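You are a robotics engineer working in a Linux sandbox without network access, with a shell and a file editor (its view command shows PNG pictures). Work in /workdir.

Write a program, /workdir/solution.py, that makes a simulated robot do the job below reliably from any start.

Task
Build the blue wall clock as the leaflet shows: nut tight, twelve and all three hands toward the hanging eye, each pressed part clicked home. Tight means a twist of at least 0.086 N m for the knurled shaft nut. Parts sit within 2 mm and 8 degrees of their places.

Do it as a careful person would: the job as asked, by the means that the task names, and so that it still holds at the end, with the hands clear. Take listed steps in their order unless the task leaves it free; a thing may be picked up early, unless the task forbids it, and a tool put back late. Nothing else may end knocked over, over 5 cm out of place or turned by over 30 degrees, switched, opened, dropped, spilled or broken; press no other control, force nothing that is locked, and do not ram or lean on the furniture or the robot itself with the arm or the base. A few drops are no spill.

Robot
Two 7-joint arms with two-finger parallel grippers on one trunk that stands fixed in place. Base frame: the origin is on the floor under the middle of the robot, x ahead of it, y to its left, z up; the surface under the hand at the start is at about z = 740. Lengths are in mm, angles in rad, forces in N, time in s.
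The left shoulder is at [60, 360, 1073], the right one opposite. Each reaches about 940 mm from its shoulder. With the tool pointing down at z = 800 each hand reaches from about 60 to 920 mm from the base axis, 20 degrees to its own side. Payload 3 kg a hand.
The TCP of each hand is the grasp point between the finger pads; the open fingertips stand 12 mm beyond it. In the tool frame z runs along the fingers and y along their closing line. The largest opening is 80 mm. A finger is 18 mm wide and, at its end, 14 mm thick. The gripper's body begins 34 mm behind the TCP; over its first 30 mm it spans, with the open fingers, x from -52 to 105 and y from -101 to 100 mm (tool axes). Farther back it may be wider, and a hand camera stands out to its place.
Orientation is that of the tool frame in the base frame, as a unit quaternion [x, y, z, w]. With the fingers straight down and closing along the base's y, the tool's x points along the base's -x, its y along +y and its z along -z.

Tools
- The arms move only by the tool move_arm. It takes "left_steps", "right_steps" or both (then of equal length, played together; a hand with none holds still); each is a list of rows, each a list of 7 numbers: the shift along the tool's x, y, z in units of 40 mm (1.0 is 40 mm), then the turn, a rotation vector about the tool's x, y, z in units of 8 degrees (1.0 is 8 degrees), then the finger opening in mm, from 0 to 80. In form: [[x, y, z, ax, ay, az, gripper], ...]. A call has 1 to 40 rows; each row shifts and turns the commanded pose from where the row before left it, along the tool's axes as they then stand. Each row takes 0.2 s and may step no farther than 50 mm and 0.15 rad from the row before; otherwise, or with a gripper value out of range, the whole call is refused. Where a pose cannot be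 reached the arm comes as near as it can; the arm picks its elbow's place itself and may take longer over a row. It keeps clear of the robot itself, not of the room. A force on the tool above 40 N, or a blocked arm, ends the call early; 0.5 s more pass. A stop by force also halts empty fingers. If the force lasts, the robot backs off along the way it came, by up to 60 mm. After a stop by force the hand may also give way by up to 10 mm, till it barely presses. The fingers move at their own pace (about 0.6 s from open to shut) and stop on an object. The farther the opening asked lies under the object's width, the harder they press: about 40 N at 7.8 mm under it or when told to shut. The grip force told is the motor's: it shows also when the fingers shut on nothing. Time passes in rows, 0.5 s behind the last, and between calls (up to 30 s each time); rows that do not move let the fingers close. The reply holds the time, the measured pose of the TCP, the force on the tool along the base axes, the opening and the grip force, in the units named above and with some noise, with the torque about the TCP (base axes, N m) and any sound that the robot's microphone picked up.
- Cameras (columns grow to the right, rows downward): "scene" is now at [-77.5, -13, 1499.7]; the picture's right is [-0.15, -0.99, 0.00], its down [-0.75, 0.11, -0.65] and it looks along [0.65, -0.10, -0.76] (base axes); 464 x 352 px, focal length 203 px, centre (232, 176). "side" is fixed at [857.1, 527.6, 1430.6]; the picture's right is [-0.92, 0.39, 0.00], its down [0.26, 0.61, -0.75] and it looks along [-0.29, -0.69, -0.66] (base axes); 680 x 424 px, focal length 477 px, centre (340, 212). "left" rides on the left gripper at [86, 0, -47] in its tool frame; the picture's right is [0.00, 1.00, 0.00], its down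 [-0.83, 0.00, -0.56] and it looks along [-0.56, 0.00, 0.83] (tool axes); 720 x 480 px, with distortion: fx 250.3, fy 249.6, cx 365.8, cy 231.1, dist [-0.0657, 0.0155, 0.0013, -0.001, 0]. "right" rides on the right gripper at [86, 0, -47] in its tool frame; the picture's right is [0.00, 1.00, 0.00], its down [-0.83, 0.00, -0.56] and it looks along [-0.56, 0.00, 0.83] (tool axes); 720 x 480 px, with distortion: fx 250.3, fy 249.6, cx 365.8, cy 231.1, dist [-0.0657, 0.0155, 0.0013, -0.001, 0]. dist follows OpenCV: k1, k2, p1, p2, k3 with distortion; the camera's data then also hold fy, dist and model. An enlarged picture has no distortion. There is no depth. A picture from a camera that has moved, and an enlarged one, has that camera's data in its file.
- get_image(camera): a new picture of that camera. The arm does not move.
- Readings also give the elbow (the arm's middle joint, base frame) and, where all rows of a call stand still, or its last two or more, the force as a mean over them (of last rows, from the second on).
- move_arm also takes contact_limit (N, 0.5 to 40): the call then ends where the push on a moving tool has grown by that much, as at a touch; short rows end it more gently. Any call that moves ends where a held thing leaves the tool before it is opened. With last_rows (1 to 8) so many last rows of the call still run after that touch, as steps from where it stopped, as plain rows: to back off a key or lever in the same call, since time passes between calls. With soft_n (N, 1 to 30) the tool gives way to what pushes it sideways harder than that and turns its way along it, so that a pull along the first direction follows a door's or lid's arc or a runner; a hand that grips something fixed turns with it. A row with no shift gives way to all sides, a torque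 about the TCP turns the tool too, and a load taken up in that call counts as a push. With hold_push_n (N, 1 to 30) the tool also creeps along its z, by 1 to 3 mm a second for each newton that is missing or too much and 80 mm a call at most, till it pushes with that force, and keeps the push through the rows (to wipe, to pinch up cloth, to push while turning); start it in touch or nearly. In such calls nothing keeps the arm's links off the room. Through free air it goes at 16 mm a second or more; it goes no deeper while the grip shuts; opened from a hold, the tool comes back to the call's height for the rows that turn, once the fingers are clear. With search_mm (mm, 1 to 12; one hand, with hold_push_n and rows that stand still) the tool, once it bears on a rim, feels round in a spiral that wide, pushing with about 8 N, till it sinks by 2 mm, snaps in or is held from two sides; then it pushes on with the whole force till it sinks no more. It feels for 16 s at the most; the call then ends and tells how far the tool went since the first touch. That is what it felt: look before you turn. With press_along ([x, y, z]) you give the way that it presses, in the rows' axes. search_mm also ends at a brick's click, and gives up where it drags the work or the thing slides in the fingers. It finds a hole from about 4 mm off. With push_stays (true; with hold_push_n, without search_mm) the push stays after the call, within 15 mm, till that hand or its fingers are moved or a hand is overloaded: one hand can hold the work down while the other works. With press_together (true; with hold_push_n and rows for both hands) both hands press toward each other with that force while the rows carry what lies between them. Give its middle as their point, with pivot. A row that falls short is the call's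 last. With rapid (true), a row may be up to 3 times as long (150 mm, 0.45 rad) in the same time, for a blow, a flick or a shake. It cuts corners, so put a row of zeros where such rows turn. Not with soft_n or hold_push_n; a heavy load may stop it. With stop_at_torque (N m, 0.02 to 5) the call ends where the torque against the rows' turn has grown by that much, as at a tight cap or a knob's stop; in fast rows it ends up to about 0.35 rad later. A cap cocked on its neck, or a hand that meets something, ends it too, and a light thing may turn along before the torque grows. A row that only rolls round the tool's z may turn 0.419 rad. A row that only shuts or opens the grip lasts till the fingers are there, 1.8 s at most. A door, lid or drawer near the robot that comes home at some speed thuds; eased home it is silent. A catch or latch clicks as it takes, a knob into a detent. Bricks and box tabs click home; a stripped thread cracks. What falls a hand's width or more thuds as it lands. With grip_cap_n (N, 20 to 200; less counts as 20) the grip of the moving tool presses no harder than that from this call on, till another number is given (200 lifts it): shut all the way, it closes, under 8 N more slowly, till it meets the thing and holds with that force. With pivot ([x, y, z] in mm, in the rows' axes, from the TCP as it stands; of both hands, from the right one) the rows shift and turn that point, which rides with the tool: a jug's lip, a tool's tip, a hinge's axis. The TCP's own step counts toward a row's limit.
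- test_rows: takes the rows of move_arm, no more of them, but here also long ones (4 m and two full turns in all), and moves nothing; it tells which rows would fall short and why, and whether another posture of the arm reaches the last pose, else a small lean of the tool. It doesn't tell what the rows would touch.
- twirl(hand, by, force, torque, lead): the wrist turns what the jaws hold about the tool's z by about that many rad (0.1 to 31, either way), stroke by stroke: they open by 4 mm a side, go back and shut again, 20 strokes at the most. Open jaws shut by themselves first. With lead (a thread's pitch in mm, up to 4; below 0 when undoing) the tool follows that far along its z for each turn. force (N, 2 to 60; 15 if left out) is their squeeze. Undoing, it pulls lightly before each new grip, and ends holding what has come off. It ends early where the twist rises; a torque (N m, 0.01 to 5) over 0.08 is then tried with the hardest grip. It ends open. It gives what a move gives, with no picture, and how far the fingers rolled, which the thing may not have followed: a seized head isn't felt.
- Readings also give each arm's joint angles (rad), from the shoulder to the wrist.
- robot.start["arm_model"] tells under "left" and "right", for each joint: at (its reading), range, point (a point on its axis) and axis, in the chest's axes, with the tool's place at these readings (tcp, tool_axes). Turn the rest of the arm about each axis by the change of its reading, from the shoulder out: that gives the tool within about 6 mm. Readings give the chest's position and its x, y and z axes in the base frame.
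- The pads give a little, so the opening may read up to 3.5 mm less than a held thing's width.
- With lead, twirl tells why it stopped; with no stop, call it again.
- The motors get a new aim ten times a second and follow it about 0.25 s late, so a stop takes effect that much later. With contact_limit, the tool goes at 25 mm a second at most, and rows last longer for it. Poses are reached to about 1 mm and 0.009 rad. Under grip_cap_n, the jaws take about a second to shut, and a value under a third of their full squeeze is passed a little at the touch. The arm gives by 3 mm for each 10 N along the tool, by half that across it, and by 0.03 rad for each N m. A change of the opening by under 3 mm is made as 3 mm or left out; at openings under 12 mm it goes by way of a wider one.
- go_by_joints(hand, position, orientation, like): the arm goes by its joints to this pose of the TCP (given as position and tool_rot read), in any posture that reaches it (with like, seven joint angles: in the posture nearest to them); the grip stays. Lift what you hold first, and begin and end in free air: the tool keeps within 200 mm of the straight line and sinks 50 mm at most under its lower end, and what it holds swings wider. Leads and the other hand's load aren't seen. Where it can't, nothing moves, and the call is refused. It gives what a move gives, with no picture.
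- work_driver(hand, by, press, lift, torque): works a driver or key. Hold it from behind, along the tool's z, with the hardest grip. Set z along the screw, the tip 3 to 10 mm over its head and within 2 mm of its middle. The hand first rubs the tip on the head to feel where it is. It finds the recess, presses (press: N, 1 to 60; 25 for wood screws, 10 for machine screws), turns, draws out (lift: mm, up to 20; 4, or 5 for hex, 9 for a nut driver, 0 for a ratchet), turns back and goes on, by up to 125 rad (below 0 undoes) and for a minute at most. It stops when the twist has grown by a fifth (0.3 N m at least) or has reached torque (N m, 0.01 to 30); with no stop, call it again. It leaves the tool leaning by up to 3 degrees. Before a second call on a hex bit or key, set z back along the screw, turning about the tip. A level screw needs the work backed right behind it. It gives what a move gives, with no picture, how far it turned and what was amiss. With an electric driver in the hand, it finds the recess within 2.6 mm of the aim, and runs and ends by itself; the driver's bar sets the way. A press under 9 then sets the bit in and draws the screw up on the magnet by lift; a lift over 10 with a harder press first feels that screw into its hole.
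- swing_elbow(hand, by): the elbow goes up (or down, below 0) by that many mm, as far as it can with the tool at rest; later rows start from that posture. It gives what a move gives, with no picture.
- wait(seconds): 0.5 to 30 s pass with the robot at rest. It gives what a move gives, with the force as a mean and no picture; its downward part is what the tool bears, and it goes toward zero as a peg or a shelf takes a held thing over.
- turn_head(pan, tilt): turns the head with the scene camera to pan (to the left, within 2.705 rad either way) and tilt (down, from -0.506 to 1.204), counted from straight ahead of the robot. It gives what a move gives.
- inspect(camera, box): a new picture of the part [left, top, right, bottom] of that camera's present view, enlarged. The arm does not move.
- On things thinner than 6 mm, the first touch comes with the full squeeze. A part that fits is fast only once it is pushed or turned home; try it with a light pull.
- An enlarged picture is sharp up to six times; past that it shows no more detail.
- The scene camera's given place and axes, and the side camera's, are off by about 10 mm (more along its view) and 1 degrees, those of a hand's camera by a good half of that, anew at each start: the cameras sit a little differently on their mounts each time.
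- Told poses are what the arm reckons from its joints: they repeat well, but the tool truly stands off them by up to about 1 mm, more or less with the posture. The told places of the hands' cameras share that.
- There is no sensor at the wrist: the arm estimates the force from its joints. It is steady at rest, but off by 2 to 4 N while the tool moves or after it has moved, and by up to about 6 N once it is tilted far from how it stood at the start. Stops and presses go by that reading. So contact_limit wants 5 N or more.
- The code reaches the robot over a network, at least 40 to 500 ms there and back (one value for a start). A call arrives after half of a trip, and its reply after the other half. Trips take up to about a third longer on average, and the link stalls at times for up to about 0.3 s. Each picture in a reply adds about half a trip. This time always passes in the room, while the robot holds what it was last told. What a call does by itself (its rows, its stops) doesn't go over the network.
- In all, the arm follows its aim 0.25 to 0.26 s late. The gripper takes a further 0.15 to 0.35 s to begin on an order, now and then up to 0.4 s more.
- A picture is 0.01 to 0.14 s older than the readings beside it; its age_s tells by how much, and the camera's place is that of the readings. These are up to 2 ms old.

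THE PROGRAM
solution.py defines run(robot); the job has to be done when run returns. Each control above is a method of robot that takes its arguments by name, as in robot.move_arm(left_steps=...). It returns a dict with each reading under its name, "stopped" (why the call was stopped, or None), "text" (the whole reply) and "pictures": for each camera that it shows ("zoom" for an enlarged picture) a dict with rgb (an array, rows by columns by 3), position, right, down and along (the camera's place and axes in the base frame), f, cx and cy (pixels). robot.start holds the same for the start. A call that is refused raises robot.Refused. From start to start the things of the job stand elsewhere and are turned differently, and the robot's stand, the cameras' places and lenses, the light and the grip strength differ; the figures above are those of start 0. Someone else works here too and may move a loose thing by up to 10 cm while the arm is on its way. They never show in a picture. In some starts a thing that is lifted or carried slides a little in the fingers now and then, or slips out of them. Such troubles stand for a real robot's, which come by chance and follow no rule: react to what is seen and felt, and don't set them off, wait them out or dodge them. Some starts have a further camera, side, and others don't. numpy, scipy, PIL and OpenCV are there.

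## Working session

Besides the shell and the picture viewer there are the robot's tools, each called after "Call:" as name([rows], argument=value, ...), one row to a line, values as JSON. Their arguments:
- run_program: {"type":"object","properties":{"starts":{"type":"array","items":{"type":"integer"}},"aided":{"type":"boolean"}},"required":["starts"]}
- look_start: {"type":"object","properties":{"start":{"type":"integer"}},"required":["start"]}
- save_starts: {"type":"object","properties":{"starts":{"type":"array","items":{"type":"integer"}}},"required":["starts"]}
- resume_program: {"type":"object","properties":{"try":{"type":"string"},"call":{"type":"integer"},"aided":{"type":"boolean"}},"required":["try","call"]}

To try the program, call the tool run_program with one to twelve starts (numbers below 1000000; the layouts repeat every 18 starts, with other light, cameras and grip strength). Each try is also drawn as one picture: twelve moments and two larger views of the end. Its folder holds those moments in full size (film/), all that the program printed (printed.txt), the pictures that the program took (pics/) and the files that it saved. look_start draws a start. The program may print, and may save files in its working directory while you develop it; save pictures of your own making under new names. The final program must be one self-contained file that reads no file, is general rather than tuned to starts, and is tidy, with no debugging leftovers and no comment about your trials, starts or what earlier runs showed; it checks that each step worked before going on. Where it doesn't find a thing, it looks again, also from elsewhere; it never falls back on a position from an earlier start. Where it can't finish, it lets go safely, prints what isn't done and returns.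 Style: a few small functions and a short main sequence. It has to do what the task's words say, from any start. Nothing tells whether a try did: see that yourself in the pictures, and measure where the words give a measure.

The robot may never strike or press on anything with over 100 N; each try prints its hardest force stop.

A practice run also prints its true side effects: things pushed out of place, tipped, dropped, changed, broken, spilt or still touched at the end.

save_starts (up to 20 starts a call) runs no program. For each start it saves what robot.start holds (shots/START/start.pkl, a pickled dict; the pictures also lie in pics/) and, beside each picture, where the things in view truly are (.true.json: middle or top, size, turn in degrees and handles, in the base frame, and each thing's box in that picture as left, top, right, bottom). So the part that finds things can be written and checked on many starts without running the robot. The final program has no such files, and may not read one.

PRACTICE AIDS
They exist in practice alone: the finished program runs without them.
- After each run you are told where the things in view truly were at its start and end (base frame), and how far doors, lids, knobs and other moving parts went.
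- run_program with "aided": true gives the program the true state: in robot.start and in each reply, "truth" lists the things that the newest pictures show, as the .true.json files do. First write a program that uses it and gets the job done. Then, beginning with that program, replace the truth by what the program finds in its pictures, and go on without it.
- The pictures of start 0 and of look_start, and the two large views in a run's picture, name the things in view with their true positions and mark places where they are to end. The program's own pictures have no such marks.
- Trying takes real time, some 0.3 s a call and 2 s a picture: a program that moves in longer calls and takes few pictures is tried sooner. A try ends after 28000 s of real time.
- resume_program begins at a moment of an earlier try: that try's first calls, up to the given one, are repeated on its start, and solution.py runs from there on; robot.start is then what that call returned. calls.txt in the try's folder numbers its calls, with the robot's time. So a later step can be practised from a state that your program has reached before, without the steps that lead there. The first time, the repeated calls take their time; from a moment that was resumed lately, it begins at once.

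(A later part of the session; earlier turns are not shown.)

```bash
cd /workdir && cat src/d_arm.py src/e_bench.py
```

```text
# ---------------------------------------------------------------- the arms

CAMERA = pose(86.2, 0, -47.4, pitch=-34.27) @ pose(yaw=90)
REACH = 790.0
CRAMPED = 302.0
OUT_OF_REACH = 5000
TIP = 12.0
MEETING = 430.0, 0.0, TABLE + 180


class Arm:
    """One arm with its hand camera; grasp is the pose of what it holds, in the tool's frame."""

    def __init__(self, robot, side):
        self.robot, self.side = robot, side
        self.hand = 1 if side == 'left' else -1
        self.shoulder = np.array([60.0, 360.0 * self.hand])
        self.other = None
        self.lens = robot.start['pictures'][side]
        self.mount = CAMERA
        self.posture = list(robot.start[f'{side}_joint angles'])
        self.aside = tool_down((420, 520 * self.hand, TABLE + 340), 0)
        self.opening = 80.0
        self.sounds = []
        self.grasp, self.hold, self.held_width = None, None, 0.0
        self.read(robot.start)

    def hear(self, reply):
        self.sounds += re.findall('snap|click|pop', ' '.join(re.findall('heard.*', reply['text'])))
        return reply

    def read(self, reply):
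        get = lambda name: np.array(reply[f'{self.side}_{name}'], float)
        self.tool = pose(*get('position'))
        self.tool[:3, :3] = Rotation.from_quat(get('tool_rot')).as_matrix()
        self.force, self.width = get('force'), float(get('gripper_width'))
        return self.hear(reply)

    def play(self, rows, **options):
        """Tells whether the rows ran to their end."""
        rows = [[*map(float, row), self.opening] for row in rows]
        reply = self.read(self.robot.move_arm(**{f'{self.side}_steps': rows}, **options))
        if self.grasp is not None and (not self.holds() or 'left the tool' in reply['text']):
            raise Missing('it has left the fingers')
        return not reply['stopped']

    def move(self, *goals, step=40.0, **options):
        """Moves through the goals in rows of at most a step; tells whether it went all the way."""
        rows = []
        for here, goal in zip((self.tool, *goals), goals):
            shift = goal[:3, 3] - here[:3, 3]
            turn = Rotation.from_matrix(here[:3, :3].T @ goal[:3, :3]).as_rotvec()
            n = max(1, math.ceil(norm(shift) / step), math.ceil(norm(turn) / 0.14))
            for k in range(n):
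                axes = here[:3, :3] @ Rotation.from_rotvec(turn * k / n).as_matrix()
                rows.append(np.r_[shift @ axes / n / 40, np.degrees(turn) / n / 8])
        return all(self.play(rows[first:first + 40], **options) for first in range(0, len(rows), 40))

    def stay(self, seconds, **options):
        self.play(np.zeros((round(seconds / 0.2), 6)), **options)

    def lift(self, height, step=25.0):
        self.move(raised(self.tool, height), step=step)

    def lower(self, depth, step=1.5, limit=6):
        """Goes down till it touches something."""
        return not self.move(raised(self.tool, -depth), step=step, contact_limit=limit)

    def span(self, m):
        return norm(m[:2, 3] - self.shoulder)

    def twist(self, m):
        """The wrist's angle at a pose of the tool; the arms are mirror images."""
        return wrap(self.hand * (yaw_of(m) - bearing(m[:3, 3], self.shoulder)) + 45) - 45

    def pointing_down(self, point, twist):
        return tool_down(point, self.hand * twist + bearing(point, self.shoulder))

    def effort(self, m):
        """How awkward a pose of the tool is; it should not lean to the side where the hand is long."""
        twist, span = self.twist(m), self.span(m)
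        strain = 0.02 * span + max(0, span - 740, 3 * (CRAMPED - 15 - span)) + 0.1 * abs(twist) + 150 * (m[2, 0] < -0.1)
        return strain + OUT_OF_REACH * (not (250 < span < REACH and -205 < twist < 115))

    def near(self, m, reach=REACH - 15):
        """The pose nearest to this one that is well within reach."""
        return pose(*(m[:2, 3] - self.shoulder) * (np.clip(self.span(m), CRAMPED, reach) / self.span(m) - 1)) @ m

    def travel(self, goal, height=TABLE + 100):
        """Goes up, across and down to a goal, turning the wrist the way it has room."""
        height = max(height, min(self.tool[2, 3], goal[2, 3]))
        ends = [np.r_[m[:2, 3], max(height, m[2, 3]), self.twist(m)] for m in (self.tool, goal)]
        way = [self.near(self.pointing_down(p[:3], p[3]), REACH) for p in np.linspace(*ends, 4)]
        if norm(ends[0] - ends[1]) < 60:
            way = [way[0], way[-1]]
        if not self.move(*way[int(self.tool[2, 3] > height - 1):], goal, step=45) or norm((self.tool - goal)[:3, 3]) > 15:
            self.unwind()
            raise Trouble(f'the {self.side} arm did not get through')

    def park(self):
        self.travel(self.aside, TABLE + 220)

    def unwind(self):
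        """Goes aside by the joints, back into the posture that the arm began in."""
        self.lift(max(0.0, MEETING[2] - self.tool[2, 3]))
        with contextlib.suppress(self.robot.Refused):
            self.read(self.robot.go_by_joints(hand=self.side, position=self.aside[:3, 3].tolist(),
                                              orientation=[0, 1, 0, 0], like=self.posture))

    def stand_by(self):
        """The pose from which the hand meets the other."""
        return tool_down(np.add(MEETING, (0, 170 * self.hand, 0)), -90 * self.hand)

    def settle(self, goal, point=(0, 0, 0)):
        """Corrects till a point of the tool is where it would be at the goal."""
        for _ in range(3):
            miss = carry(goal, point) - carry(self.tool, point)
            if np.abs(miss).max() < 0.6:
                break
            self.move(pose(*0.8 * miss * (np.abs(miss) > 0.5)) @ self.tool)

    def grip(self, opening, **options):
        self.opening = min(80.0, float(opening))
        self.stay(0.6 if opening else 1.0, **options)

    def take(self, part, grip):
        """Shuts the fingers on a part."""
        self.grip(grip.shut, grip_cap_n=part.squeeze)
        self.stay(0.6)
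        tolerance = 0.8 + 0.07 * grip.width
        if not -tolerance - part.soft < self.width - grip.width < tolerance:
            raise Trouble('the fingers did not close on it')
        self.grasp, self.hold, self.held_width = inv(self.tool) @ part.pose, grip, self.width

    def holds(self):
        return self.grasp is not None and -max(0.6, 0.6 * self.held_width) < self.width - self.held_width < 2.5

    def press(self, clicks):
        """Presses down ever harder, giving way sideways, till so many clicks are heard or the arm stops."""
        inward = (self.shoulder - self.tool[:2, 3]) / self.span(self.tool)
        for _ in range(9):
            depth = 2.3 if self.force[2] < 31 else 7.0
            give = 0.15 * self.force[:2] + 0.12 * depth * inward
            if len(self.sounds) >= clicks or not self.move(pose(*give, -depth) @ self.tool, step=2.5):
                break

    def ease(self):
        """Takes the load off the tool."""
        self.stay(0.2)
        for _ in range(3):
            if self.force[2] > 4:
                self.move(pose(*0.15 * self.force[:2], 0.3 * self.force[2]) @ self.tool, step=4)

    def release(self, gap=6.0):
        self.grasp = None
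        self.ease()
        self.grip(self.width + gap)
        self.lift(35)

    def look(self, points, margin):
        """An enlarged picture of some points and so many mm around them."""
        q = carry(inv(self.tool @ self.mount), points)
        slopes = q[:, :2] / q[:, 2:].clip(20)
        k1, k2 = self.lens['dist'][:2]
        r2 = (slopes ** 2).sum(1, keepdims=True).clip(0, 3)
        uv = self.lens['f'] * slopes * (1 + k1 * r2 + k2 * r2 ** 2) + [self.lens['cx'], self.lens['cy']]
        low, high = uv.min(0).clip(0, [720, 480]), uv.max(0).clip(0, [720, 480])
        half = (high - low) / 2 + margin * self.lens['f'] / q[:, 2].clip(20).mean()
        half = np.array([1.5, 1.0]) * np.clip(max(half / [1.5, 1.0]), 30, 240)
        centre = ((low + high) / 2).clip(half, [720, 480] - half)
        return self.picture(np.r_[centre - half, centre + half])

    def picture(self, box=(0, 0, 720, 480)):
        zoom = self.hear(self.robot.inspect(camera=self.side, box=[round(v) for v in box]))['pictures']['zoom']
        axes = Rotation.from_matrix(np.c_[zoom['right'], zoom['down'], zoom['along']]).as_matrix()
        self.tool = self.tool.copy()
        self.tool[:3, :3] = axes @ CAMERA[:3, :3].T
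        return zoom

    def view(self, picture):
        return View(picture, self.tool, self.mount, self.width)

    def calibrate(self):
        """Finds the camera's true place on the hand from pictures of the fingers."""
        sights = []
        for opening in (16, 50, 80):
            self.grip(opening)
            self.stay(0.2)
            picture = self.picture([250 - opening, 250 - opening / 8, 470 + opening, 420 + opening * 0.7])
            sights.append((View(picture, np.eye(4), CAMERA), fingers(self.width)))
        rough, _ = locate(sights[1:2], np.eye(4), (14, 14, 18), (3, 3, 3, 0.5, 0.5, 0.5), step=2)
        found, agree = fit(sights, rough, (3, 3, 3, 1, 1, 1), 1.5)
        self.mount = inv(found) @ CAMERA
        return agree > 0.6


# ---------------------------------------------------------------- looking

SURE = 0.45
SURVEY = 'case', 'dial', 'battery', 'rubber', 'brass', 'nut', 'movement', 'long', 'sweep', 'short', 'stud', 'bezel'
LOOKOUTS = (0, 0), (-130, 0), (0, 220), (0, -220), (100, 0)


def see(arm, part, guess, within, turn=5.0, variants=(pose(),), depth=0.0, side=2.0):
    """Looks for a part so many mm and degrees around a guess: its pose, how sure that is, and the sight."""
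    sight = arm.view(arm.look(carry(guess, part.outline), within + 5)), part.edges
    step = 2.0 if part.size > 25 and within > 4 else 1.0
    yaws = around(min(turn, part.period / 2), math.degrees(2 * step / part.size))
    turns = [variant @ pose(yaw=yaw) for variant in variants for yaw in yaws]
    m, agree = locate([sight], guess, (within, within, depth), part.slack(side), turns, step, part.patience())
    return unrolled(m) if part.rolls else m, agree, sight


def spot(arm, part, guess, within, turn=5.0):
    """Looks for a loose part, whose height may be in doubt."""
    eye = (arm.tool @ arm.mount)[:3, 3]
    pitch = min(12, (eye[2] - guess[2, 3]) * (2.0 if part.size > 25 else 1.0) / part.size)
    return see(arm, part, guess, within, turn, part.variants(guess, eye, part.doubt, pitch))


def see_in_hand(arm, part):
    """Finds anew how a part lies in the fingers."""
    view = View(arm.look(carry(arm.tool @ arm.grasp, part.outline), 8), np.eye(4), arm.mount, arm.width)
    small = part.size < 20
    slack = 0.1 if small else 1.5, 2, 1.5, part.size / 25, part.size / 25, 2 if part.period else 0
    grasp, agree = fit([(view, part.edges)], arm.grasp, slack, 1.5)
    if agree < SURE + 0.2:
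        hinge = pose(*arm.grasp[:3, 3] * small)
        swings = [inv(arm.grasp) @ hinge @ pose(pitch=angle) @ inv(hinge) @ arm.grasp for angle in around(15, 3)]
        slid, better = locate([(view, part.edges)], arm.grasp, (0 if small else 4, 1, 5), slack, swings)
        if better > max(SURE, agree) + 0.15:
            grasp, agree = slid, better
    if agree > SURE - 0.1:
        arm.grasp = grasp


def overlook(arm, part, m, yaw):
    """Brings the camera over a part at a pose, the tool at this yaw."""
    points = carry(m, part.outline)
    centre = (points.min(0) + points.max(0)) / 2
    radius = norm(points - centre, axis=1).max()
    arm.travel(arm.near(raised(tool_down(centre, yaw), 55 + 0.75 * radius) @ pose(x=0.3 * radius - 62)))


def sight_up(arm, part, guess, tool):
    """Finds a part exactly, looking from above and then from just over a pose of the tool."""
    straight = lambda m: m if lean_of(m) > 6 else level(m)
    overlook(arm, part, guess, yaw_of(tool))
    first, agree, above = spot(arm, part, guess, 8)
    if agree > SURE:
        turn = wrap(yaw_of(first) - yaw_of(guess)) * bool(part.period)
        near = pose(*first[:3, 3], np.clip(turn, -25, 25)) @ pose(*-guess[:3, 3]) @ tool
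        arm.travel(raised(near, 24 + part.doubt / 4), 0)
        second, agree, beside = see(arm, part, first, 1, 0, part.variants(first, above[0].eye, 3 + part.doubt / 3, 1.5))
        if agree > SURE - 0.15:
            met = pose(*meet([above[0].eye, beside[0].eye], [first[:3, 3], second[:3, 3]]) - second[:3, 3]) @ second
            m = max((fit([above, beside], start, part.slack(), 1) for start in (met, second)), key=lambda pair: pair[1])[0]
            return straight(unrolled(m) if part.rolls else m)
    raise Missing('it is not where it was')


def seek(arm, part, near, free=lambda point: True):
    """Looks for a part from one lookout after another, first near a point; free tells where it can be."""
    best, strictness = (0, None, None), 0.2 * bool(part.patience())
    for offset in LOOKOUTS:
        centre = near + (*offset, 0)
        arm.travel(arm.near(tool_down((*centre[:2], TABLE + 270), 0) @ pose(pitch=15), 640))
        for radius in (130, 330):
            view = arm.view(arm.look([centre], radius))
            found = [(score / (1 + (norm(m[:3, 3] - near) / 400) ** 2), m)
                     for score, m in likely_poses(view, part, centre, radius) if free(m[:2, 3])]
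            for _, guess in sorted(found, key=lambda pair: -pair[0])[:4]:
                m, agree, _ = spot(arm, part, guess, 14 if part.size > 60 else 6, 12 if len(part.patches) > 1 else 180)
                if agree > best[0] and free(m[:2, 3]):
                    best = agree, m, view
                if best[0] > SURE + 0.15 + max(0, strictness):
                    part.view = best[2]
                    return best[1]
                strictness -= 0.02
    raise Stuck(f'the {part.name} is not to be seen')


def examine(arm, part):
    """Looks at a fallen part from its side, which tells which way up it lies."""
    sides = [tool_down((*part.pose[:2, 3], TABLE + 42), yaw_of(part.pose) + turn) @ pose(x=30) for turn in (0, 180)]
    for tool in sorted(sides, key=arm.effort):
        with contextlib.suppress(Missing):
            if arm.effort(tool) < OUT_OF_REACH and part.doubt:
                part.pose, part.doubt = sight_up(arm, part, part.pose, tool), 0


def clutter(part, tool, grip):
    """How mottled the picture is where the fingers come down and close."""
    ways = np.outer((-1, 1), np.arange(grip.width / 2 + 3, grip.opening / 2 + 16, 2)).flat
    points = carry(tool, list(itertools.product(around(10, 2), ways, [grip.pose[2, 3]])))
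    logs = np.log(part.view.sample(part.view.pixels(points)[None])[0] + 6)
    return (logs - 0.7 * logs[:, 1:2]).std(0).sum()


# ---------------------------------------------------------------- the bench

SHIFTS = sorted(itertools.product(range(-120, 31, 10), range(-120, 121, 10)), key=norm)

# An arm takes a part, which lies at first, with a grip; the placer's tool ends at last.
Plan = collections.namedtuple('Plan', 'cost arm grip first placer last', defaults=(None, None))


def cost_of(plan):
    return plan.cost


def best_plan(takings, part, frame):
    """The easiest way to take a part to its seat in a clock at this pose."""
    def onward(plan):
        placer, grip = plan.arm, plan.grip
        while grip.then:
            placer, grip = placer.other, grip.then
        ends = [m @ grip.pose for m in part.ways_in(frame)] if grip.fits else [placer.stand_by()]
        last = min(ends, key=placer.effort)
        return plan._replace(cost=plan.cost + placer.effort(last), placer=placer, last=last)

    return min(map(onward, takings), key=cost_of)


class Bench:
    """The arms, the parts, and the clock as far as it is built."""

    def __init__(self, robot):
        self.arms = [Arm(robot, 'left'), Arm(robot, 'right')]
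        self.arms[1].other, self.arms[0].other = self.arms
        self.parts = kit()
        self.case, self.movement, _, _, self.dial, *_, self.bezel = self.parts
        self.case.inside = True
        self.built = [self.case]
        self.above = None       # the working arm's last sight of the clock from above

    def use(self, arm):
        """One arm works at a time; the other waits aside."""
        if arm is not self.arm:
            self.arm.park()
            self.above = None
        self.arm = arm
        return arm

    def loose(self):
        return [part for part in self.parts if not part.inside]

    def others(self, part):
        for other in self.built[1:]:
            other.pose = self.seat(other)
        return [other for other in self.parts if other is not part]

    def mark(self):
        """The part that the clock is found by."""
        return self.dial if self.dial.inside else self.movement if self.movement.home else self.case

    def seat(self, part):
        return self.case.pose @ part.seat

    def survey(self):
        for arm in self.arms[::-1]:
            if not any(arm.calibrate() for _ in range(3)):
                raise Stuck(f'the {arm.side} camera does not show its fingers')
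        self.arms[1].park()
        near, known = (620, 60), []
        for part in sorted(self.parts, key=lambda part: SURVEY.index(part.name.split()[0])):
            free = lambda point: all(other.distance(point) > 6 for other in known)
            part.pose = part.source = seek(self.arm, part, np.r_[near, TABLE + part.rest], free)
            part.stand = pose(*part.pose[:2, 3], TABLE + 19) if part.rest > 12 else None
            near = part.pose[:2, 3]
            known.append(part)

    def find_again(self, part):
        """Seeks a part that has been moved or has fallen, be it into the clock."""
        alike = [other for other in self.others(part) if other.size < 60 and other is not self.movement
                 and (not other.inside or other.edges is part.edges or other.tight)]
        taken = [carry(self.case.pose, (0, EYE, 0))[:2], *(other.pose[:2, 3] for other in alike)]
        if part.size < 20:
            taken += list(carry(self.bezel.pose, self.bezel.outline)[:, :2])
        part.doubt, part.astray = 22, True
        part.pose = seek(self.arm, part, np.r_[part.pose[:2, 3], TABLE + 20],
                         lambda point: norm(np.subtract(taken, point), axis=1).min() > 6)
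        if any(grip.then for grip in part.grips):
            examine(self.arm, part)

    def see_clock(self, within, turn=5.0, turned=0.0, earlier=None):
        """Finds the clock anew from where the camera is, with the help of an earlier sight; returns its own."""
        mark = self.mark()
        m, agree, sight = see(self.arm, mark, self.seat(mark) @ pose(yaw=turned), within, turn)
        if agree > SURE - 0.1:
            self.case.pose = (fit([earlier, sight], m, mark.slack(), 1)[0] if earlier else m) @ inv(mark.seat)
            return sight

    def find_clock(self, yaw):
        """Looks down on the clock, the tool at this yaw to it, and seeks it if it has been moved."""
        mark = self.mark()
        for _ in range(3):
            overlook(self.arm, mark, self.seat(mark), yaw_of(self.case.pose) + yaw)
            self.above = self.see_clock(8)
            if self.above:
                return
            self.case.pose = seek(self.arm, mark, self.seat(mark)[:3, 3]) @ inv(mark.seat)
        raise Stuck('the clock is not to be seen')

    def obstacles(self, part):
        """Points on the other parts and on the posts that parts stand on."""
        shaft = line((0, 0, 17), (0, 0, 38))[:, :3]
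        points = [carry(other.pose, other.outline) for other in self.others(part)]
        points += [carry(other.stand, circle(6, 0, n=8)[:, :3]) for other in self.parts if other.stand is not None]
        return np.vstack([*points, carry(self.movement.pose, shaft[:0] if part is self.movement else shaft)])

    def takings(self, part, tried=()):
        """For each arm and grip, the easiest way to take a part; tried are the tool's poses that failed."""
        obstacles = self.obstacles(part)

        def taking(arm, grip, first):
            tool = part.grip_at(first, grip)
            x, y, z = carry(inv(tool), obstacles).T
            hit = (abs(x) < 10.5) & (abs(y) > grip.width / 2) & (abs(y) < grip.opening / 2 + 16) & (z < TIP - 1.5)
            cost = arm.effort(tool) + grip.opening + 8 * (arm is not self.arm) + 300 * hit.any()
            cost += 20 * slant_of(first @ grip.pose)
            cost += sum(150 * (norm((tool - m)[:2, 3]) < 6) * (tool[:3, 1] @ m[:3, 1]) ** 8 for m in tried)
            if part.astray:
                cost += 250 * clutter(part, tool, grip) + 200 * abs(tool[:3, 1] @ first[:3, 2])
            return Plan(cost, arm, grip, first)

        if not part.fit_grips():
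            raise Stuck(f'the {part.name} lies so that it cannot be taken')
        return [min((taking(arm, grip, part.pose @ twin) for twin in part.twins), key=cost_of)
                for arm, grip in itertools.product(self.arms, part.fit_grips())]

    def has_room(self, part, m):
        """Whether a part could lie at a pose, clear of the clock, the loose parts, and the boards and stands."""
        points = carry(m, part.outline)[:, :2]
        things = [(other.pose, other.margin) for other in [self.case, *self.loose()] if other is not part]
        things += [(other.stand, other.margin) for other in self.parts if other.stand is not None]
        return all(norm(points - at[:2, 3], axis=1).min() > margin + 8 for at, margin in things)

    def free_place(self, part):
        """Where the hand in the fingers can be laid down: on the mat, near where the movement lay."""
        for shift in SHIFTS:
            places = [pose(*self.movement.source[:2, 3] + shift, TABLE + 1.4, yaw) @ pose(y=-20) for yaw in range(0, 360, 45)]
            for m in sorted(places, key=lambda m: self.arm.effort(m @ inv(self.arm.grasp))):
                if self.has_room(part, m) and self.arm.effort(m @ inv(self.arm.grasp)) < OUT_OF_REACH:
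                    return m
        raise Stuck(f'there is no room to lay the {part.name} down')
```

```bash
cd /workdir && cat src/f_steps.py src/z_debug.py y7.py
```

```text
# ---------------------------------------------------------------- the steps

WEIGHT_ON_NUT = 10


def holding(arm, part, m):
    """The pose of the tool that brings the part in its fingers to a pose."""
    tool = m @ inv(arm.grasp)
    return tool if part.size > 25 and 1.2 < slant_of(tool) < 45 else upright(tool, m[:3, 3])


def grab(bench, part, plan, deeper=0.0):
    """Takes a part in the fingers where it lies."""
    arm, grip = bench.use(plan.arm), plan.grip
    arm.opening = float(grip.opening)
    seen = sight_up(arm, part, plan.first, part.grip_at(plan.first, grip))
    part.pose = min((seen @ twin for twin in part.twins), key=lambda m: angle_between(m, plan.first))
    if grip not in part.fit_grips() or angle_between(part.pose, plan.first) > 25:
        raise Trouble('it lies otherwise than thought')
    goal = raised(part.grip_at(part.pose, grip), -deeper)
    foot = carry(part.pose, part.outline)[:, 2].min()
    arm.move(raised(goal, 13))
    arm.settle(raised(goal, 13))
    arm.lower(arm.tool[2, 3] - goal[2, 3], 3, 8)
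    if arm.tool[2, 3] > max(goal[2, 3] + 3.5, foot + TIP + 2):
        raise Trouble('the fingers do not get down beside it')
    if arm.force[2] > 6:
        arm.ease()
    arm.take(part, grip)


def room_needed(bench, part, takings):
    """The least shift of the clock after which an arm can bring a part into it."""
    def serves(frame, reach):
        plan = best_plan(takings, part, frame)
        return plan.cost < OUT_OF_REACH and plan.placer.span(plan.last) < reach

    if not serves(bench.case.pose, REACH - 10):
        for reach, shift in itertools.product((REACH - 35, REACH - 15), SHIFTS):
            if bench.has_room(bench.case, pose(*shift) @ bench.case.pose) and serves(pose(*shift) @ bench.case.pose, reach):
                return pose(*shift)


def draw_nearer(bench, shift):
    """Slides the clock over the mat, held by its wall."""
    bench.find_clock(-yaw_of(bench.case.pose))
    handle = bench.dial if bench.dial.inside else bench.case
    handle.pose = bench.seat(handle)
    plan = best_plan(bench.takings(handle), handle, shift @ bench.case.pose)
    grab(bench, handle, plan)
    plan.arm.move(shift @ plan.arm.tool, step=6, contact_limit=15)
    bench.case.pose = level(plan.arm.tool @ plan.arm.grasp) @ inv(handle.seat)
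    plan.arm.release()


def pick(bench, part, tried):
    shift = room_needed(bench, part, bench.takings(part, tried))
    if shift is not None:
        draw_nearer(bench, shift)
    plan = best_plan(bench.takings(part, tried), part, bench.case.pose)
    arm = bench.use(plan.arm)
    if part.size < 60 and not plan.grip.then:
        bench.find_clock(yaw_of(plan.last) - yaw_of(bench.case.pose))
    tried.append(part.grip_at(plan.first, plan.grip))
    grab(bench, part, plan, min(1.0, 0.5 * (len(tried) - 1)))
    part.source, part.doubt, part.home, part.sounds = part.pose, 0, False, []
    see_in_hand(arm, part)
    arm.lift(9, step=3)
    tried.pop()


def lay_down(arm, part, m):
    """Lays the part in the fingers down at a pose."""
    arm.travel(raised(holding(arm, part, m), 20))
    arm.lower(21)
    part.pose = m
    arm.release()


def hand_over(bench, part):
    """Holds a part out sideways for the other hand to take."""
    giver, taker, grip = bench.arm, bench.arm.other, bench.arm.hold.then
    giver.travel(giver.stand_by())
    giver.move(tool_down(MEETING, yaw_of(giver.tool)) @ pose(pitch=-90))
    part.pose = min((giver.tool @ giver.grasp @ twin for twin in part.twins),
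                    key=lambda m: (m @ grip.pose)[:3, 1] @ giver.tool[:3, 1])
    taker.opening = float(grip.opening)
    taker.travel(taker.stand_by())
    try:
        taker.move(back(part.pose @ grip.pose, 90), back(part.pose @ grip.pose, 20))
        taker.settle(back(part.pose @ grip.pose, 9))
        taker.move(back(part.pose @ grip.pose, -1.5 * grip.fits), step=1.5, contact_limit=6)
        taker.take(part, grip)
        giver.grasp, bench.arm, bench.above = None, taker, None
    finally:
        idle = bench.arm.other
        idle.grip(24)
        for arm in (idle, bench.arm):
            arm.move(back(arm.tool, 60), arm.stand_by())
            arm.unwind()


def bring_over(bench, part, fresh):
    """Carries a part low to a hair over its seat, and returns that seat in the clock's frame."""
    arm = bench.arm
    seat = inv(bench.case.pose) @ min(part.ways_in(bench.case.pose), key=lambda m: arm.effort(m @ inv(arm.grasp)))
    over = lambda height: holding(arm, part, raised(bench.case.pose @ seat, height))
    if part.size > 60 or not fresh:
        bench.find_clock(yaw_of(over(0)) - yaw_of(bench.case.pose))
        see_in_hand(arm, part)
    clear = TABLE + 54 + max(TIP, arm.grasp[2, 3])
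    arm.travel(over(max(part.hover + 6, clear - over(0)[2, 3])), clear)
    if part.size < 60 and not bench.see_clock(1, 0, earlier=bench.above) and (fresh or not part.rolls):
        raise Trouble('the clock is not where it was')
    see_in_hand(arm, part)
    arm.move(over(part.hover))
    arm.settle(over(part.hover), arm.grasp[:3, 3])
    return seat


def turn_to_twelve(bench, part):
    """Turns a hand that is on its shaft after the clock, which gives way a little while the shaft is felt for."""
    arm = bench.arm
    if bench.see_clock(4, 15):
        arm.move(arm.tool @ pose(yaw=wrap(yaw_of(arm.tool @ arm.grasp) - yaw_of(bench.case.pose))))


def insert(bench, part, fresh):
    """Brings the part in the fingers to its seat, feels for the way in, and lets it go."""
    arm = bench.arm
    seat = bring_over(bench, part, fresh)
    height = lambda: (arm.tool @ arm.grasp - bench.case.pose @ seat)[2, 3]
    arm.sounds = part.sounds = []
    if not part.tight:
        arm.lower(part.hover + 1.5)
    if height() > part.rim:
        arm.stay(1, hold_push_n=8, search_mm=3)
    if height() > part.rim + part.soft and not arm.sounds:
        raise Trouble('it did not go in')
    if part.tight:
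        turn_to_twelve(bench, part)
        arm.press(part.clicks)
    part.pose = arm.tool @ arm.grasp
    arm.release()
    part.inside, part.home = True, len(part.sounds) >= max(1, part.clicks) and part.sounds[-1] != 'pop'


def push_home(bench, part):
    """Presses on a part with the fingertips; one that does not click is only touched down."""
    point, opening = part.push
    options = [(arm, part.seat @ raised(tool_down(point, yaw), TIP)) for arm in bench.arms for yaw in (90, -90)]
    arm, tool = min(options, key=lambda o: o[0].effort(bench.case.pose @ o[1]) + 8 * (o[0] is not bench.arm))
    bench.use(arm).opening = float(opening)
    bench.find_clock(yaw_of(tool))
    arm.travel(raised(bench.case.pose @ tool, 25), 0)
    arm.settle(raised(bench.case.pose @ tool, 13))
    arm.sounds = []
    arm.lower(15)
    if part.clicks:
        arm.press(max(1, part.clicks - len(part.sounds)))
    arm.ease()
    arm.lift(35)
    part.sounds = part.sounds + arm.sounds
    part.home = bool(part.sounds) and arm.sounds[-1:] != ['pop']


def screw_down(bench, nut):
    """Turns the nut, pressing so that the clock stays, till the hardest grip slips down it or the clock gives way."""
    arm = bench.arm
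    for _ in range(14):
        start = arm.pointing_down(carry(bench.seat(nut), (0, 0, 14.8)), 150 * arm.hand - 50)
        arm.opening = 28.0
        arm.travel(raised(start, 3), 0)
        arm.settle(start)
        arm.grip(0, grip_cap_n=200)
        arm.stay(0.8, hold_push_n=WEIGHT_ON_NUT)
        if abs(arm.width - nut.grips[0].width) > 2:
            raise Missing('the fingers did not close on it')
        heading, nut.home = yaw_of(bench.case.pose), True
        for _ in range(4):
            height = arm.tool[2, 3]
            if not arm.play([(0, 0, 0, 0, 0, 75 / 8 / 5)] * 5, hold_push_n=WEIGHT_ON_NUT):
                raise Trouble('the wrist has stopped')
            if not bench.see_clock(3, 40, -35):
                raise Trouble('the dial is not seen')
            if height - arm.tool[2, 3] > 1.2 or wrap(heading - yaw_of(bench.case.pose)) > 12:
                return arm.release(12)
        arm.ease()
        arm.grip(28)
    raise Trouble('it does not get tight')


def height_in_seat(bench, part):
    """Looks how far over its seat a part lies, if need be once more from above; infinite if it is not seen there."""
    for again in (False, True):
        if again or not bench.see_clock(4):
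            bench.find_clock(yaw_of(bench.arm.tool) - yaw_of(bench.case.pose))
        seat = bench.seat(part)
        m, agree, _ = see(bench.arm, part, raised(seat, part.rim / 2), 1, depth=2 + part.rim / 2, side=0.3)
        x, y, z = (inv(seat) @ m)[:3, 3]
        turn = wrap(yaw_of(m) - yaw_of(seat), part.period or 1)
        if agree > SURE + (-0.1 if part.clicks else 0.1) and math.hypot(x, y) < 2.5 and abs(turn) < 7:
            part.pose = m
            return z
    return math.inf


def check(bench, part):
    height = height_in_seat(bench, part)
    if height == math.inf:
        raise Missing('it is not seen in its seat')
    return height


def fasten(bench, part):
    """Makes a part fast that has been put into its place."""
    if part.name == 'nut':
        check(bench, part)
        screw_down(bench, part)
        if check(bench, part) > 2.3:
            raise Trouble('it is not down yet')
    elif part.clicks:
        check(bench, part)
        if not part.home:
            push_home(bench, part)
            if not part.home:
                raise Trouble('it has not clicked')
            check(bench, part)
    elif height_in_seat(bench, part) > 1.2:
        push_home(bench, part)
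        if check(bench, part) > 4:
            part.inside = False
            raise Trouble('it hangs on the shaft')


def recover(bench, part, troubles):
    """Gets clear after a step has failed, and finds out where the part is."""
    arm, afresh = bench.arm, len(troubles) % 3 == 0
    over_seat = lambda: norm((part.pose - bench.seat(part))[:2, 3]) < 3 and part is not bench.dial
    arm.read(arm.robot.wait(seconds=0.6))
    if arm.holds():
        arm.ease()
        arm.lift(30)
        if afresh:
            lay_down(arm, part, part.source)
        return
    slipped = arm.grasp is not None
    if slipped:
        part.pose = arm.tool @ arm.grasp
    arm.release()
    if slipped and over_seat():
        part.inside = True
    elif slipped or afresh or isinstance(troubles[-1], Missing):
        bench.find_again(part)
        part.inside = over_seat() and bool(part.home or part.sounds)


def advance(bench, part, tried):
    """Brings a part into its place, or a stage nearer to it."""
    fresh = not bench.arm.holds()
    if fresh:
        pick(bench, part, tried)
    if bench.arm.hold.then:
        hand_over(bench, part)
    elif bench.arm.hold.fits:
        insert(bench, part, fresh)
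    else:
        lay_down(bench.arm, part, bench.free_place(part))


def build_in(bench, part):
    """Puts a part into the clock and makes it fast; a step that fails is tried again."""
    tried, troubles = [], []
    while len(troubles) < 8:
        try:
            if troubles:
                recover(bench, part, troubles)
            while not part.inside:
                advance(bench, part, tried)
            fasten(bench, part)
            return bench.built.append(part)
        except Trouble as trouble:
            print(f'{part.name}: {trouble}')
            troubles.append(trouble)
    raise Stuck(f'the {part.name} is not fast in its place')


def withdraw(bench):
    """Lays down what is still in the fingers and takes the hand away."""
    with contextlib.suppress(Trouble):
        if bench.arm.holds():
            bench.arm.lift(30)
            lay_down(bench.arm, bench.loose()[0], bench.loose()[0].source)
    with contextlib.suppress(Trouble):
        bench.arm.release()
        bench.arm.park()


def run(robot):
    bench = Bench(robot)
    try:
        bench.survey()
        for part in bench.loose():
            build_in(bench, part)
        print('The clock is built.')
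    except (Trouble, Stuck, robot.Refused) as reason:
        print(f'Stopped: {reason}. Not done:', ', '.join(part.name for part in bench.parts if part not in bench.built))
    withdraw(bench)


# ---- development only
import pickle, time, traceback, sys
_LOG = open('log.txt', 'w'); _N = [0]; _SEEN = []
def say(*a):
    print(*[np.round(x, 2) if isinstance(x, (np.ndarray, float)) else x for x in a], file=_LOG, flush=True)
_print = print
def print(*a, **k):
    _print(*a, **k)
    if 'file' not in k: say('!!', *a)
import warnings; warnings.filterwarnings('ignore', 'Gimbal')
def ps(m):
    r = Rotation.from_matrix(m[:3, :3]).as_euler('ZYX', degrees=True)
    if abs(r[2]) > 90: r = Rotation.from_matrix((m @ pose(pitch=180))[:3, :3]).as_euler('ZYX', degrees=True)
    return '[%.2f %.2f %.2f | %.1f %.1f %.1f]' % (*m[:3, 3], *r)
class Spy:
    def __init__(self, robot): self._r = robot; self.start = robot.start; self.Refused = robot.Refused; self.truth = {}
    def __getattr__(self, name):
        def call(**kw):
            rep = getattr(self._r, name)(**kw); _N[0] += 1; self.last = rep; self.kw = kw
            if name == 'inspect':
                self.zoom = _N[0]
                h = re.findall('heard.*', rep['text'])
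                if h: say('  inspect', h)
            return rep
        return call
_read = Arm.read
def _r(self, reply):
    _read(self, reply)
    if reply is not self.robot.start:
        extra = [l for l in reply['text'].split('\n') if l and not re.match(r'(time|left_|right_|chest|head |left joints|right joints|truth|stops so far)', l)]
        opts = ' '.join(f'{k[:7]}={v}' for k, v in self.robot.kw.items() if not k.endswith('steps'))
        say(f"  #{_N[0]} t{reply['time']:.1f} {self.side[0]}", ps(self.tool), 'w%.1f/%.0f' % (self.width, self.opening), 'g%.0f' % reply[self.side + '_gripper_force'], 'F', *self.force.round(1), 'Mz', reply[self.side + '_moment'][2], 'Q' + ','.join('%.1f' % q for q in reply[self.side + '_joint angles']), opts, '|', ' | '.join(extra)[:300])
    return reply
Arm.read = _r
_vinit = View.__init__
def _vi(self, picture, tool, mount, opening=None):
    _vinit(self, picture, tool, mount, opening); self.meta = dict(call=_N[0], tool=tool.copy(), mount=mount, opening=opening, f=picture['f'], cx=picture['cx'], cy=picture['cy']); _LAST[0] = self
_LAST = [None]
View.__init__ = _vi
def _note(kind, name, view, m, agree, **kw):
    _SEEN.append(dict(view.meta, kind=kind, name=name, m=m, agree=agree, **kw)); pickle.dump(_SEEN, open('seen.pkl', 'wb'))
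_see = see
def see(arm, part, guess, within, *a, **k):
    t0 = time.time(); m, agree, sight = _see(arm, part, guess, within, *a, **k)
    who = sys._getframe(1).f_code.co_name
    if who == 'spot': who = sys._getframe(2).f_code.co_name
    say(f'see#{_N[0]} {who} {part.name}', ps(m), 'q%.2f' % agree, 'moved', ps(inv(guess) @ m), '%.1fs' % (time.time() - t0))
    _note(who, part.name, sight[0], m, agree, guess=guess); return m, agree, sight
_sih = see_in_hand
def see_in_hand(arm, part):
    g0 = arm.grasp; _sih(arm, part); v = _LAST[0]
    q = fit([(v, part.edges)], arm.grasp, (.01,) * 3 + (0,) * 3, .1)[1]
    say(f'hand#{_N[0]} {part.name}', ps(pose(pitch=180) @ arm.grasp), 'q%.2f' % q, 'was', ps(pose(pitch=180) @ g0), 'free', fit([(v, part.edges)], arm.grasp, (3, 3, 3, 0, 0, 0), 1)[0][:3, 3]); _note('hand', part.name, v, arm.grasp, q, guess=g0)
_lp = likely_poses
def likely_poses(view, part, centre, radius):
    out = _lp(view, part, centre, radius); _note('wide', part.name, view, np.eye(4), 0, centre=centre, radius=radius)
    say(f'likely#{_N[0]} {part.name} r{radius}', [(round(float(s), 2), int(m[0, 3]), int(m[1, 3])) for s, m in sorted(out, key=lambda p: -p[0])[:6]]); return out
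_cal = Arm.calibrate
def _c(self):
    ok = _cal(self); say('cal', self.side, ok, ps(inv(CAMERA) @ self.mount)); return ok
Arm.calibrate = _c
_B = [None]
def _state(bench):
    return dict(call=_N[0], arm=bench.arm.side, built=[p.name for p in bench.built], parts={p.name: (p.pose, p.source, p.home, p.inside, p.doubt, p.stand, p.sounds, p.astray) for p in bench.parts},
                arms={a.side: dict(mount=a.mount, opening=a.opening, lens={k: v for k, v in a.lens.items() if k != 'rgb'}, grasp=a.grasp, held_width=a.held_width, hold=a.hold and a.hold.__dict__ | dict(then=None)) for a in bench.arms})
_STATES = {}
def _wrap(name):
    f = globals()[name]
    def g(bench, *a, **k):
        _B[0] = bench; tag = f"{name} {getattr(a[0], 'name', '')}"
        say(f'==== #{_N[0]}', tag, 'clock', ps(bench.case.pose))
        _STATES[_N[0], tag] = _state(bench); pickle.dump(_STATES, open('states.pkl', 'wb'))
        out = f(bench, *a, **k)
        if name == 'recover' and 'truth' in bench.arm.robot.last: say('   truth', [(t['name'], t['centre'], t['yaw'], t['tilt']) for t in bench.arm.robot.last['truth'] if t['name'].split()[-1] == a[0].name.split()[0 if 'stud' in a[0].name else -1] or a[0].name in t['name']])
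        if name == 'fasten': say('   sounds', a[0].name, a[0].sounds)
        if name == 'height_in_seat': say('   check z %.2f' % out)
        if name == 'grab': say('   grabbed', ps(a[0].pose), 'cost %.0f' % a[1].cost, a[1].arm.side)
        return out
    globals()[name] = g
for _n in 'build_in grab draw_nearer insert push_home screw_down fasten height_in_seat recover hand_over'.split(): _wrap(_n)
def _off(name):
    f = getattr(Arm, name)
    def g(self, *a, **k):
        out = f(self, *a, **k); b = _B[0]
        if b and len(b.built) < 15 and (name != 'stay' or 'search_mm' in k):
            p = b.parts[len(b.built)]
            if self.grasp is not None:
                d = inv(b.seat(p)) @ self.tool @ self.grasp
                if norm(d[:3, 3]) < 40: say(f'   off after {name}', ps(d))
            elif name != 'settle':
                d = inv(b.seat(p)) @ self.tool @ pose(z=TIP)
                if norm(d[:3, 3]) < 40: say(f'   tips after {name}', ps(d))
        return out
    setattr(Arm, name, g)
for _n in 'settle lower stay press'.split(): _off(_n)
def restore(robot, run_dir, call):
    S = [s for (c, tag), s in pickle.load(open(f'/workdir/runs/{run_dir}/states.pkl', 'rb')).items() if c == call][0]
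    _N[0] = call; rep = robot.wait(seconds=.5)
    robot.start = dict(rep, pictures={k: a['lens'] for k, a in S['arms'].items()})
    bench = Bench(robot)
    for a in bench.arms:
        a.__dict__.update(S['arms'][a.side])
        if a.side == S['arm']: bench.arm = a
    for p in bench.parts: p.pose, p.source, p.home, p.inside, p.doubt, p.stand, p.sounds, p.astray = S['parts'][p.name]
    for p in bench.parts: p.view = View(dict(rgb=np.zeros((9, 9, 3)), f=1, cx=1, cy=1), np.eye(4), np.eye(4))
    bench.built = [p for p in bench.parts if p.name in S['built']]; _B[0] = bench
    return bench
_run = run
def run(robot):
    try: main(Spy(robot))
    except BaseException: say(traceback.format_exc()); raise
main = _run

def which(robot):
    for k in range(18):
        s = pickle.load(open(f'/workdir/shots/{k}/start.pkl', 'rb'))
        if np.allclose(s['left_position'], robot.start['left_position'], atol=.3) and np.allclose(s['right_position'], robot.start['right_position'], atol=.3): return k

TRUE = {'stud':'hour stud','short':'short clock hand','long':'long clock hand','sweep':'sweep hand', 'nut': 'knurled shaft nut', 'brass': 'brass shaft washer', 'rubber': 'rubber shaft washer', 'battery': 'clock battery', 'bezel': 'glazed clock bezel'}
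def truth(arm, part, near):
    T = [t for t in arm.robot.wait(seconds=.5).get('truth', []) if t['name'] == TRUE.get(part.name.split()[0])]
    if T:
        t = min(T, key=lambda t: norm(t['centre'] - near)); say('TRUTH', part.name, t['centre'], 'yaw', t['yaw'], 'tilt', t['tilt'], 'in tool', carry(inv(arm.tool), t['centre']))
_take = Arm.take
def take(self, part, grip):
    try: _take(self, part, grip)
    finally:
        if self.tool[2, 3] > 850:
            self.robot.get_image(camera=self.side)
            truth(self, part, part.pose[:3, 3]); say('   believed', ps(part.pose), 'in tool', carry(inv(self.tool), part.pose[:3, 3]))
Arm.take = take

DROP = [None]
_play = Arm.play
def play(self, rows, **options):
    if DROP[0] is not None and self.grasp is not None and sys._getframe(3).f_code.co_name == 'travel':
        k = min(len(rows) - 1, int(len(rows) * DROP[0])); DROP[0] = None; say('INJECT drop at row', k, 'of', len(rows))
        rows = [[*map(float, row), self.opening if i < k else min(80., self.width + 8)] for i, row in enumerate(rows[:k + 3])]
        self.read(self.robot.move_arm(**{f'{self.side}_steps': rows}, **options)); self.opening = rows[-1][-1]
        raise Missing('injected')
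    return _play(self, rows, **options)
Arm.play = play

def upset(bench, part, how):
    pick(bench, part, []); arm = bench.arm
    if how == 'flip':
        g = [g for g in part.grips if g.then and np.allclose(g.pose, FLIP @ arm.hold.pose)][0].then
        arm.hold = dataclasses.replace(arm.hold, then=dataclasses.replace(g, pose=FLIP @ g.pose))
        hand_over(bench, part); arm = bench.arm
        arm.grasp = arm.grasp @ FLIP; m = bench.free_place(part); arm.grasp = arm.grasp @ FLIP
        lay_down(arm, part, m @ FLIP)
    else:
        m = bench.free_place(part); t = raised(holding(arm, part, m), 38)
        arm.travel(t); arm.move(t @ pose(pitch=how[1])); arm.stay(.4); arm.grasp = None; arm.grip(arm.width + 6); part.pose = m; arm.move(raised(t, 30))
    recover(bench, part, [Missing()])

WRONG = [0]
_ttt = turn_to_twelve
def angle(bench, tag):
    arm = bench.arm
    if bench.see_clock(4, 15): say('ANGLE', tag, '%.1f' % wrap(yaw_of(arm.tool @ arm.grasp) - yaw_of(bench.case.pose)))
def turn_to_twelve(bench, part):
    a = yaw_of(bench.arm.tool); _ttt(bench, part); say('ANGLE turned %.1f' % wrap(yaw_of(bench.arm.tool) - a))
    if WRONG[0]: bench.arm.move(bench.arm.tool @ pose(yaw=WRONG[0]))
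_press = Arm.press
def press(self, clicks):
    _press(self, clicks)
    if self.grasp is not None:
        b = _B[0]; angle(b, 'pressed')
        if WRONG[0]: _ttt(b, None); angle(b, 'turned back'); WRONG[0] *= -1
        self.ease(); angle(b, 'eased')
Arm.press = press

PLANS = {3: {'stud at 12': ('tilt', 60), 'stud at 3': ('tilt', 35), 'long hand': 'flip'},
         4: {'stud at 12': ('tilt', 45), 'stud at 6': .3, 'short hand': 'flip', 'sweep hand': 'flip'},
         5: {'movement': .5, 'battery': .6, 'dial': .5, 'bezel': .5},
         7: {'nut': .5, 'stud at 12': .8, 'stud at 9': .5, 'sweep hand': 'flip'},
         8: {'stud at 3': .65, 'stud at 6': ('tilt', 70), 'short hand': .5, 'long hand': .8},
         9: {'rubber washer': .6, 'stud at 12': .4, 'stud at 3': .9, 'long hand': 'flip', 'sweep hand': .6},
         2: {'brass washer': .99, 'nut': .99, 'stud at 12': .99, 'short hand': .99, 'sweep hand': .99, 'bezel': .99},
         6: {'movement': .99, 'battery': .99, 'rubber washer': .99, 'dial': .99, 'stud at 3': .99, 'long hand': .99}}
def main(robot):
    k = which(robot); say('START', k); plan = PLANS.get(k, {}); inner = build_in
    WRONG[0] = 10 * (k == 5)
    def injected(bench, part):
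        how = plan.get(part.name)
        try:
            if how is not None: say('TRIAL', part.name, how)
            if isinstance(how, float): DROP[0] = how
            elif how:
                try: upset(bench, part, how)
                except Trouble as e: print('UPSET FAILED', e); recover(bench, part, [e])
            inner(bench, part)
        except (Stuck, Trouble) as e:
            if how is None: raise
            print('GAVE UP', part.name, e); bench.arm.release(); part.inside = True; bench.built.append(part)
    globals()['build_in'] = injected
    _run(robot)
```

```bash
cd /workdir && cp -r src src_023 && cat lg.sh at.sh f.sh sh.py; ls runs | tail -14; grep -h ANGLE runs/023_start5/log.txt | tr '\n' ';'; echo; for s in 144 154 155 159; do grep -h ANGLE runs/023_start$s/log.txt | tr '\n' ';'; echo; done
```

```text
#!/bin/bash
# lg.sh RUN FROMCALL TOCALL
awk -v a=$2 -v b=${3:-99999} '{ if (match($0,/#[0-9]+/)) n=substr($0,RSTART+1,RLENGTH-1)+0; if (n>=a && n<=b) print }' runs/${1/_/_start}/log.txt | sed -E 's/ Mz [-0-9.]*//; '"${Q:+#}"'s/ Q[-0-9.,]*//
 s/stopped in row ([0-9]+) \((left|right) hand\): the force on the tool changed by as much as was asked; the commanded pose is now the measured one/TOUCH/; s/; the commanded pose is now the measured one//; s/ moved \[/ d[/; s/ [0-9.]+s$//; s/ +\| *$//; s/([0-9]\.[0-9])0 /\1 /g; s/ t[0-9.]+ / /; s/ -?0\.[0-4] -?0\.[0-4]\]/]/g' | cut -c1-${W:-200}
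#!/bin/bash
# at.sh RUN PATTERN FROM TO [nth]: log around a pattern's call number
n=$(awk -v p="$2" -v k=${5:-1} '{ if (match($0,/#[0-9]+/)) n=substr($0,RSTART+1,RLENGTH-1)+0; if (index($0,p) && ++c==k) {print n; exit} }' runs/${1/_/_start}/log.txt)
./lg.sh $1 $((n+$3)) $((n+$4)) | sed -E 's/ free \[.*//; s/stopped in row ([0-9]+) \((left|right) hand\): the force on the tool changed.*/TOUCH/; s/ clock \[.*//'
#!/bin/bash
# f.sh RUN PATTERN FROM TO [nth]: like at.sh without the plain moves
W=${W:-170} ./at.sh "$@" | grep -v "^  #.*w[0-9.]*/[0-9]* g[0-9]* F [-0-9. ]*\(seconds=0.[56]\)\?$" | grep -v "^   off after settle\|^==== #[0-9]* \(height_in\|fasten\)" | sed -E "s/np.float64//g; s/ grip_ca=[0-9.]*//; s/ hand=(left|right) positio.*/ UNWIND/; s/'hour stud', //g; s/\.0([,\)\]])/\1/g"
# sh.py RUN call[,call..] [width] -> /tmp/a.png : seen entries drawn
import sys
from sv import *
import lib
def show(run,calls,size=520,crop=60,raw=False):
    S=load(run); ims=[]
    for c in calls:
        e=[e for e in S if e['call']==c][-1]; v=vw(run,e)
        if raw or e['kind']=='wide':
            im=np.clip(v.rgb,0,255).astype(np.uint8); im=cv2.resize(im,None,fx=size/im.shape[1],fy=size/im.shape[1],interpolation=cv2.INTER_AREA)
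        else: im=lib.draw(v,e['m'],P[e['name']].edges,crop,size)
        im=im.copy(); cv2.putText(im,f"{run[4:]} #{c} {e['name']} {e['agree']:.2f}",(4,14),0,.45,(255,255,0),1); ims.append(im)
    return ims
if __name__=='__main__':
    ims=[]; size=int(sys.argv[1]); cols=int(sys.argv[2])
    for a in sys.argv[3:]:
        run,cs=a.split(':'); raw=run.endswith('r'); run=run.rstrip('r'); run=run.replace('_','_start')
        ims+=show(run,[int(c) for c in cs.split(',')],size,raw=raw)
    H=max(i.shape[0] for i in ims); W=max(i.shape[1] for i in ims); rows=-(-len(ims)//cols)
    out=np.zeros((rows*H,cols*W,3),np.uint8)
    for k,i in enumerate(ims): out[k//cols*H:k//cols*H+i.shape[0],k%cols*W:k%cols*W+i.shape[1]]=i
    Image.fromarray(out).save('/tmp/a.png')
022_start8
022_start9
023_start144
023_start154
023_start155
023_start159
023_start2
023_start3
023_start4
023_start5
023_start6
023_start7
023_start8
023_start9
ANGLE turned 0.5;ANGLE pressed -5.2;ANGLE turned back -1.3;ANGLE eased -1.0;ANGLE turned -0.5;ANGLE pressed 9.4;ANGLE turned back 1.1;ANGLE eased 1.1;ANGLE turned 0.5;ANGLE pressed -9.3;ANGLE turned back -1.5;ANGLE eased -1.1;
ANGLE turned -0.1;ANGLE pressed 0.1;ANGLE eased 0.3;ANGLE turned 2.1;ANGLE pressed 0.3;ANGLE eased 0.3;ANGLE turned 0.0;ANGLE pressed 0.3;ANGLE eased 0.3;
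ANGLE turned 1.3;ANGLE pressed -0.4;ANGLE eased -0.4;ANGLE turned 1.9;ANGLE pressed 1.1;ANGLE eased 1.2;ANGLE turned 1.6;ANGLE pressed 0.9;ANGLE eased 0.9;
ANGLE turned -0.6;ANGLE pressed 0.2;ANGLE eased 0.2;ANGLE turned 0.6;ANGLE pressed -0.1;ANGLE eased -0.2;ANGLE turned 0.0;ANGLE pressed 0.2;ANGLE eased 0.2;
ANGLE turned -0.9;ANGLE pressed -0.7;ANGLE eased -0.5;ANGLE turned 0.0;ANGLE pressed 0.2;ANGLE eased 0.1;ANGLE turned 0.0;ANGLE pressed -0.1;ANGLE eased -0.1;
```

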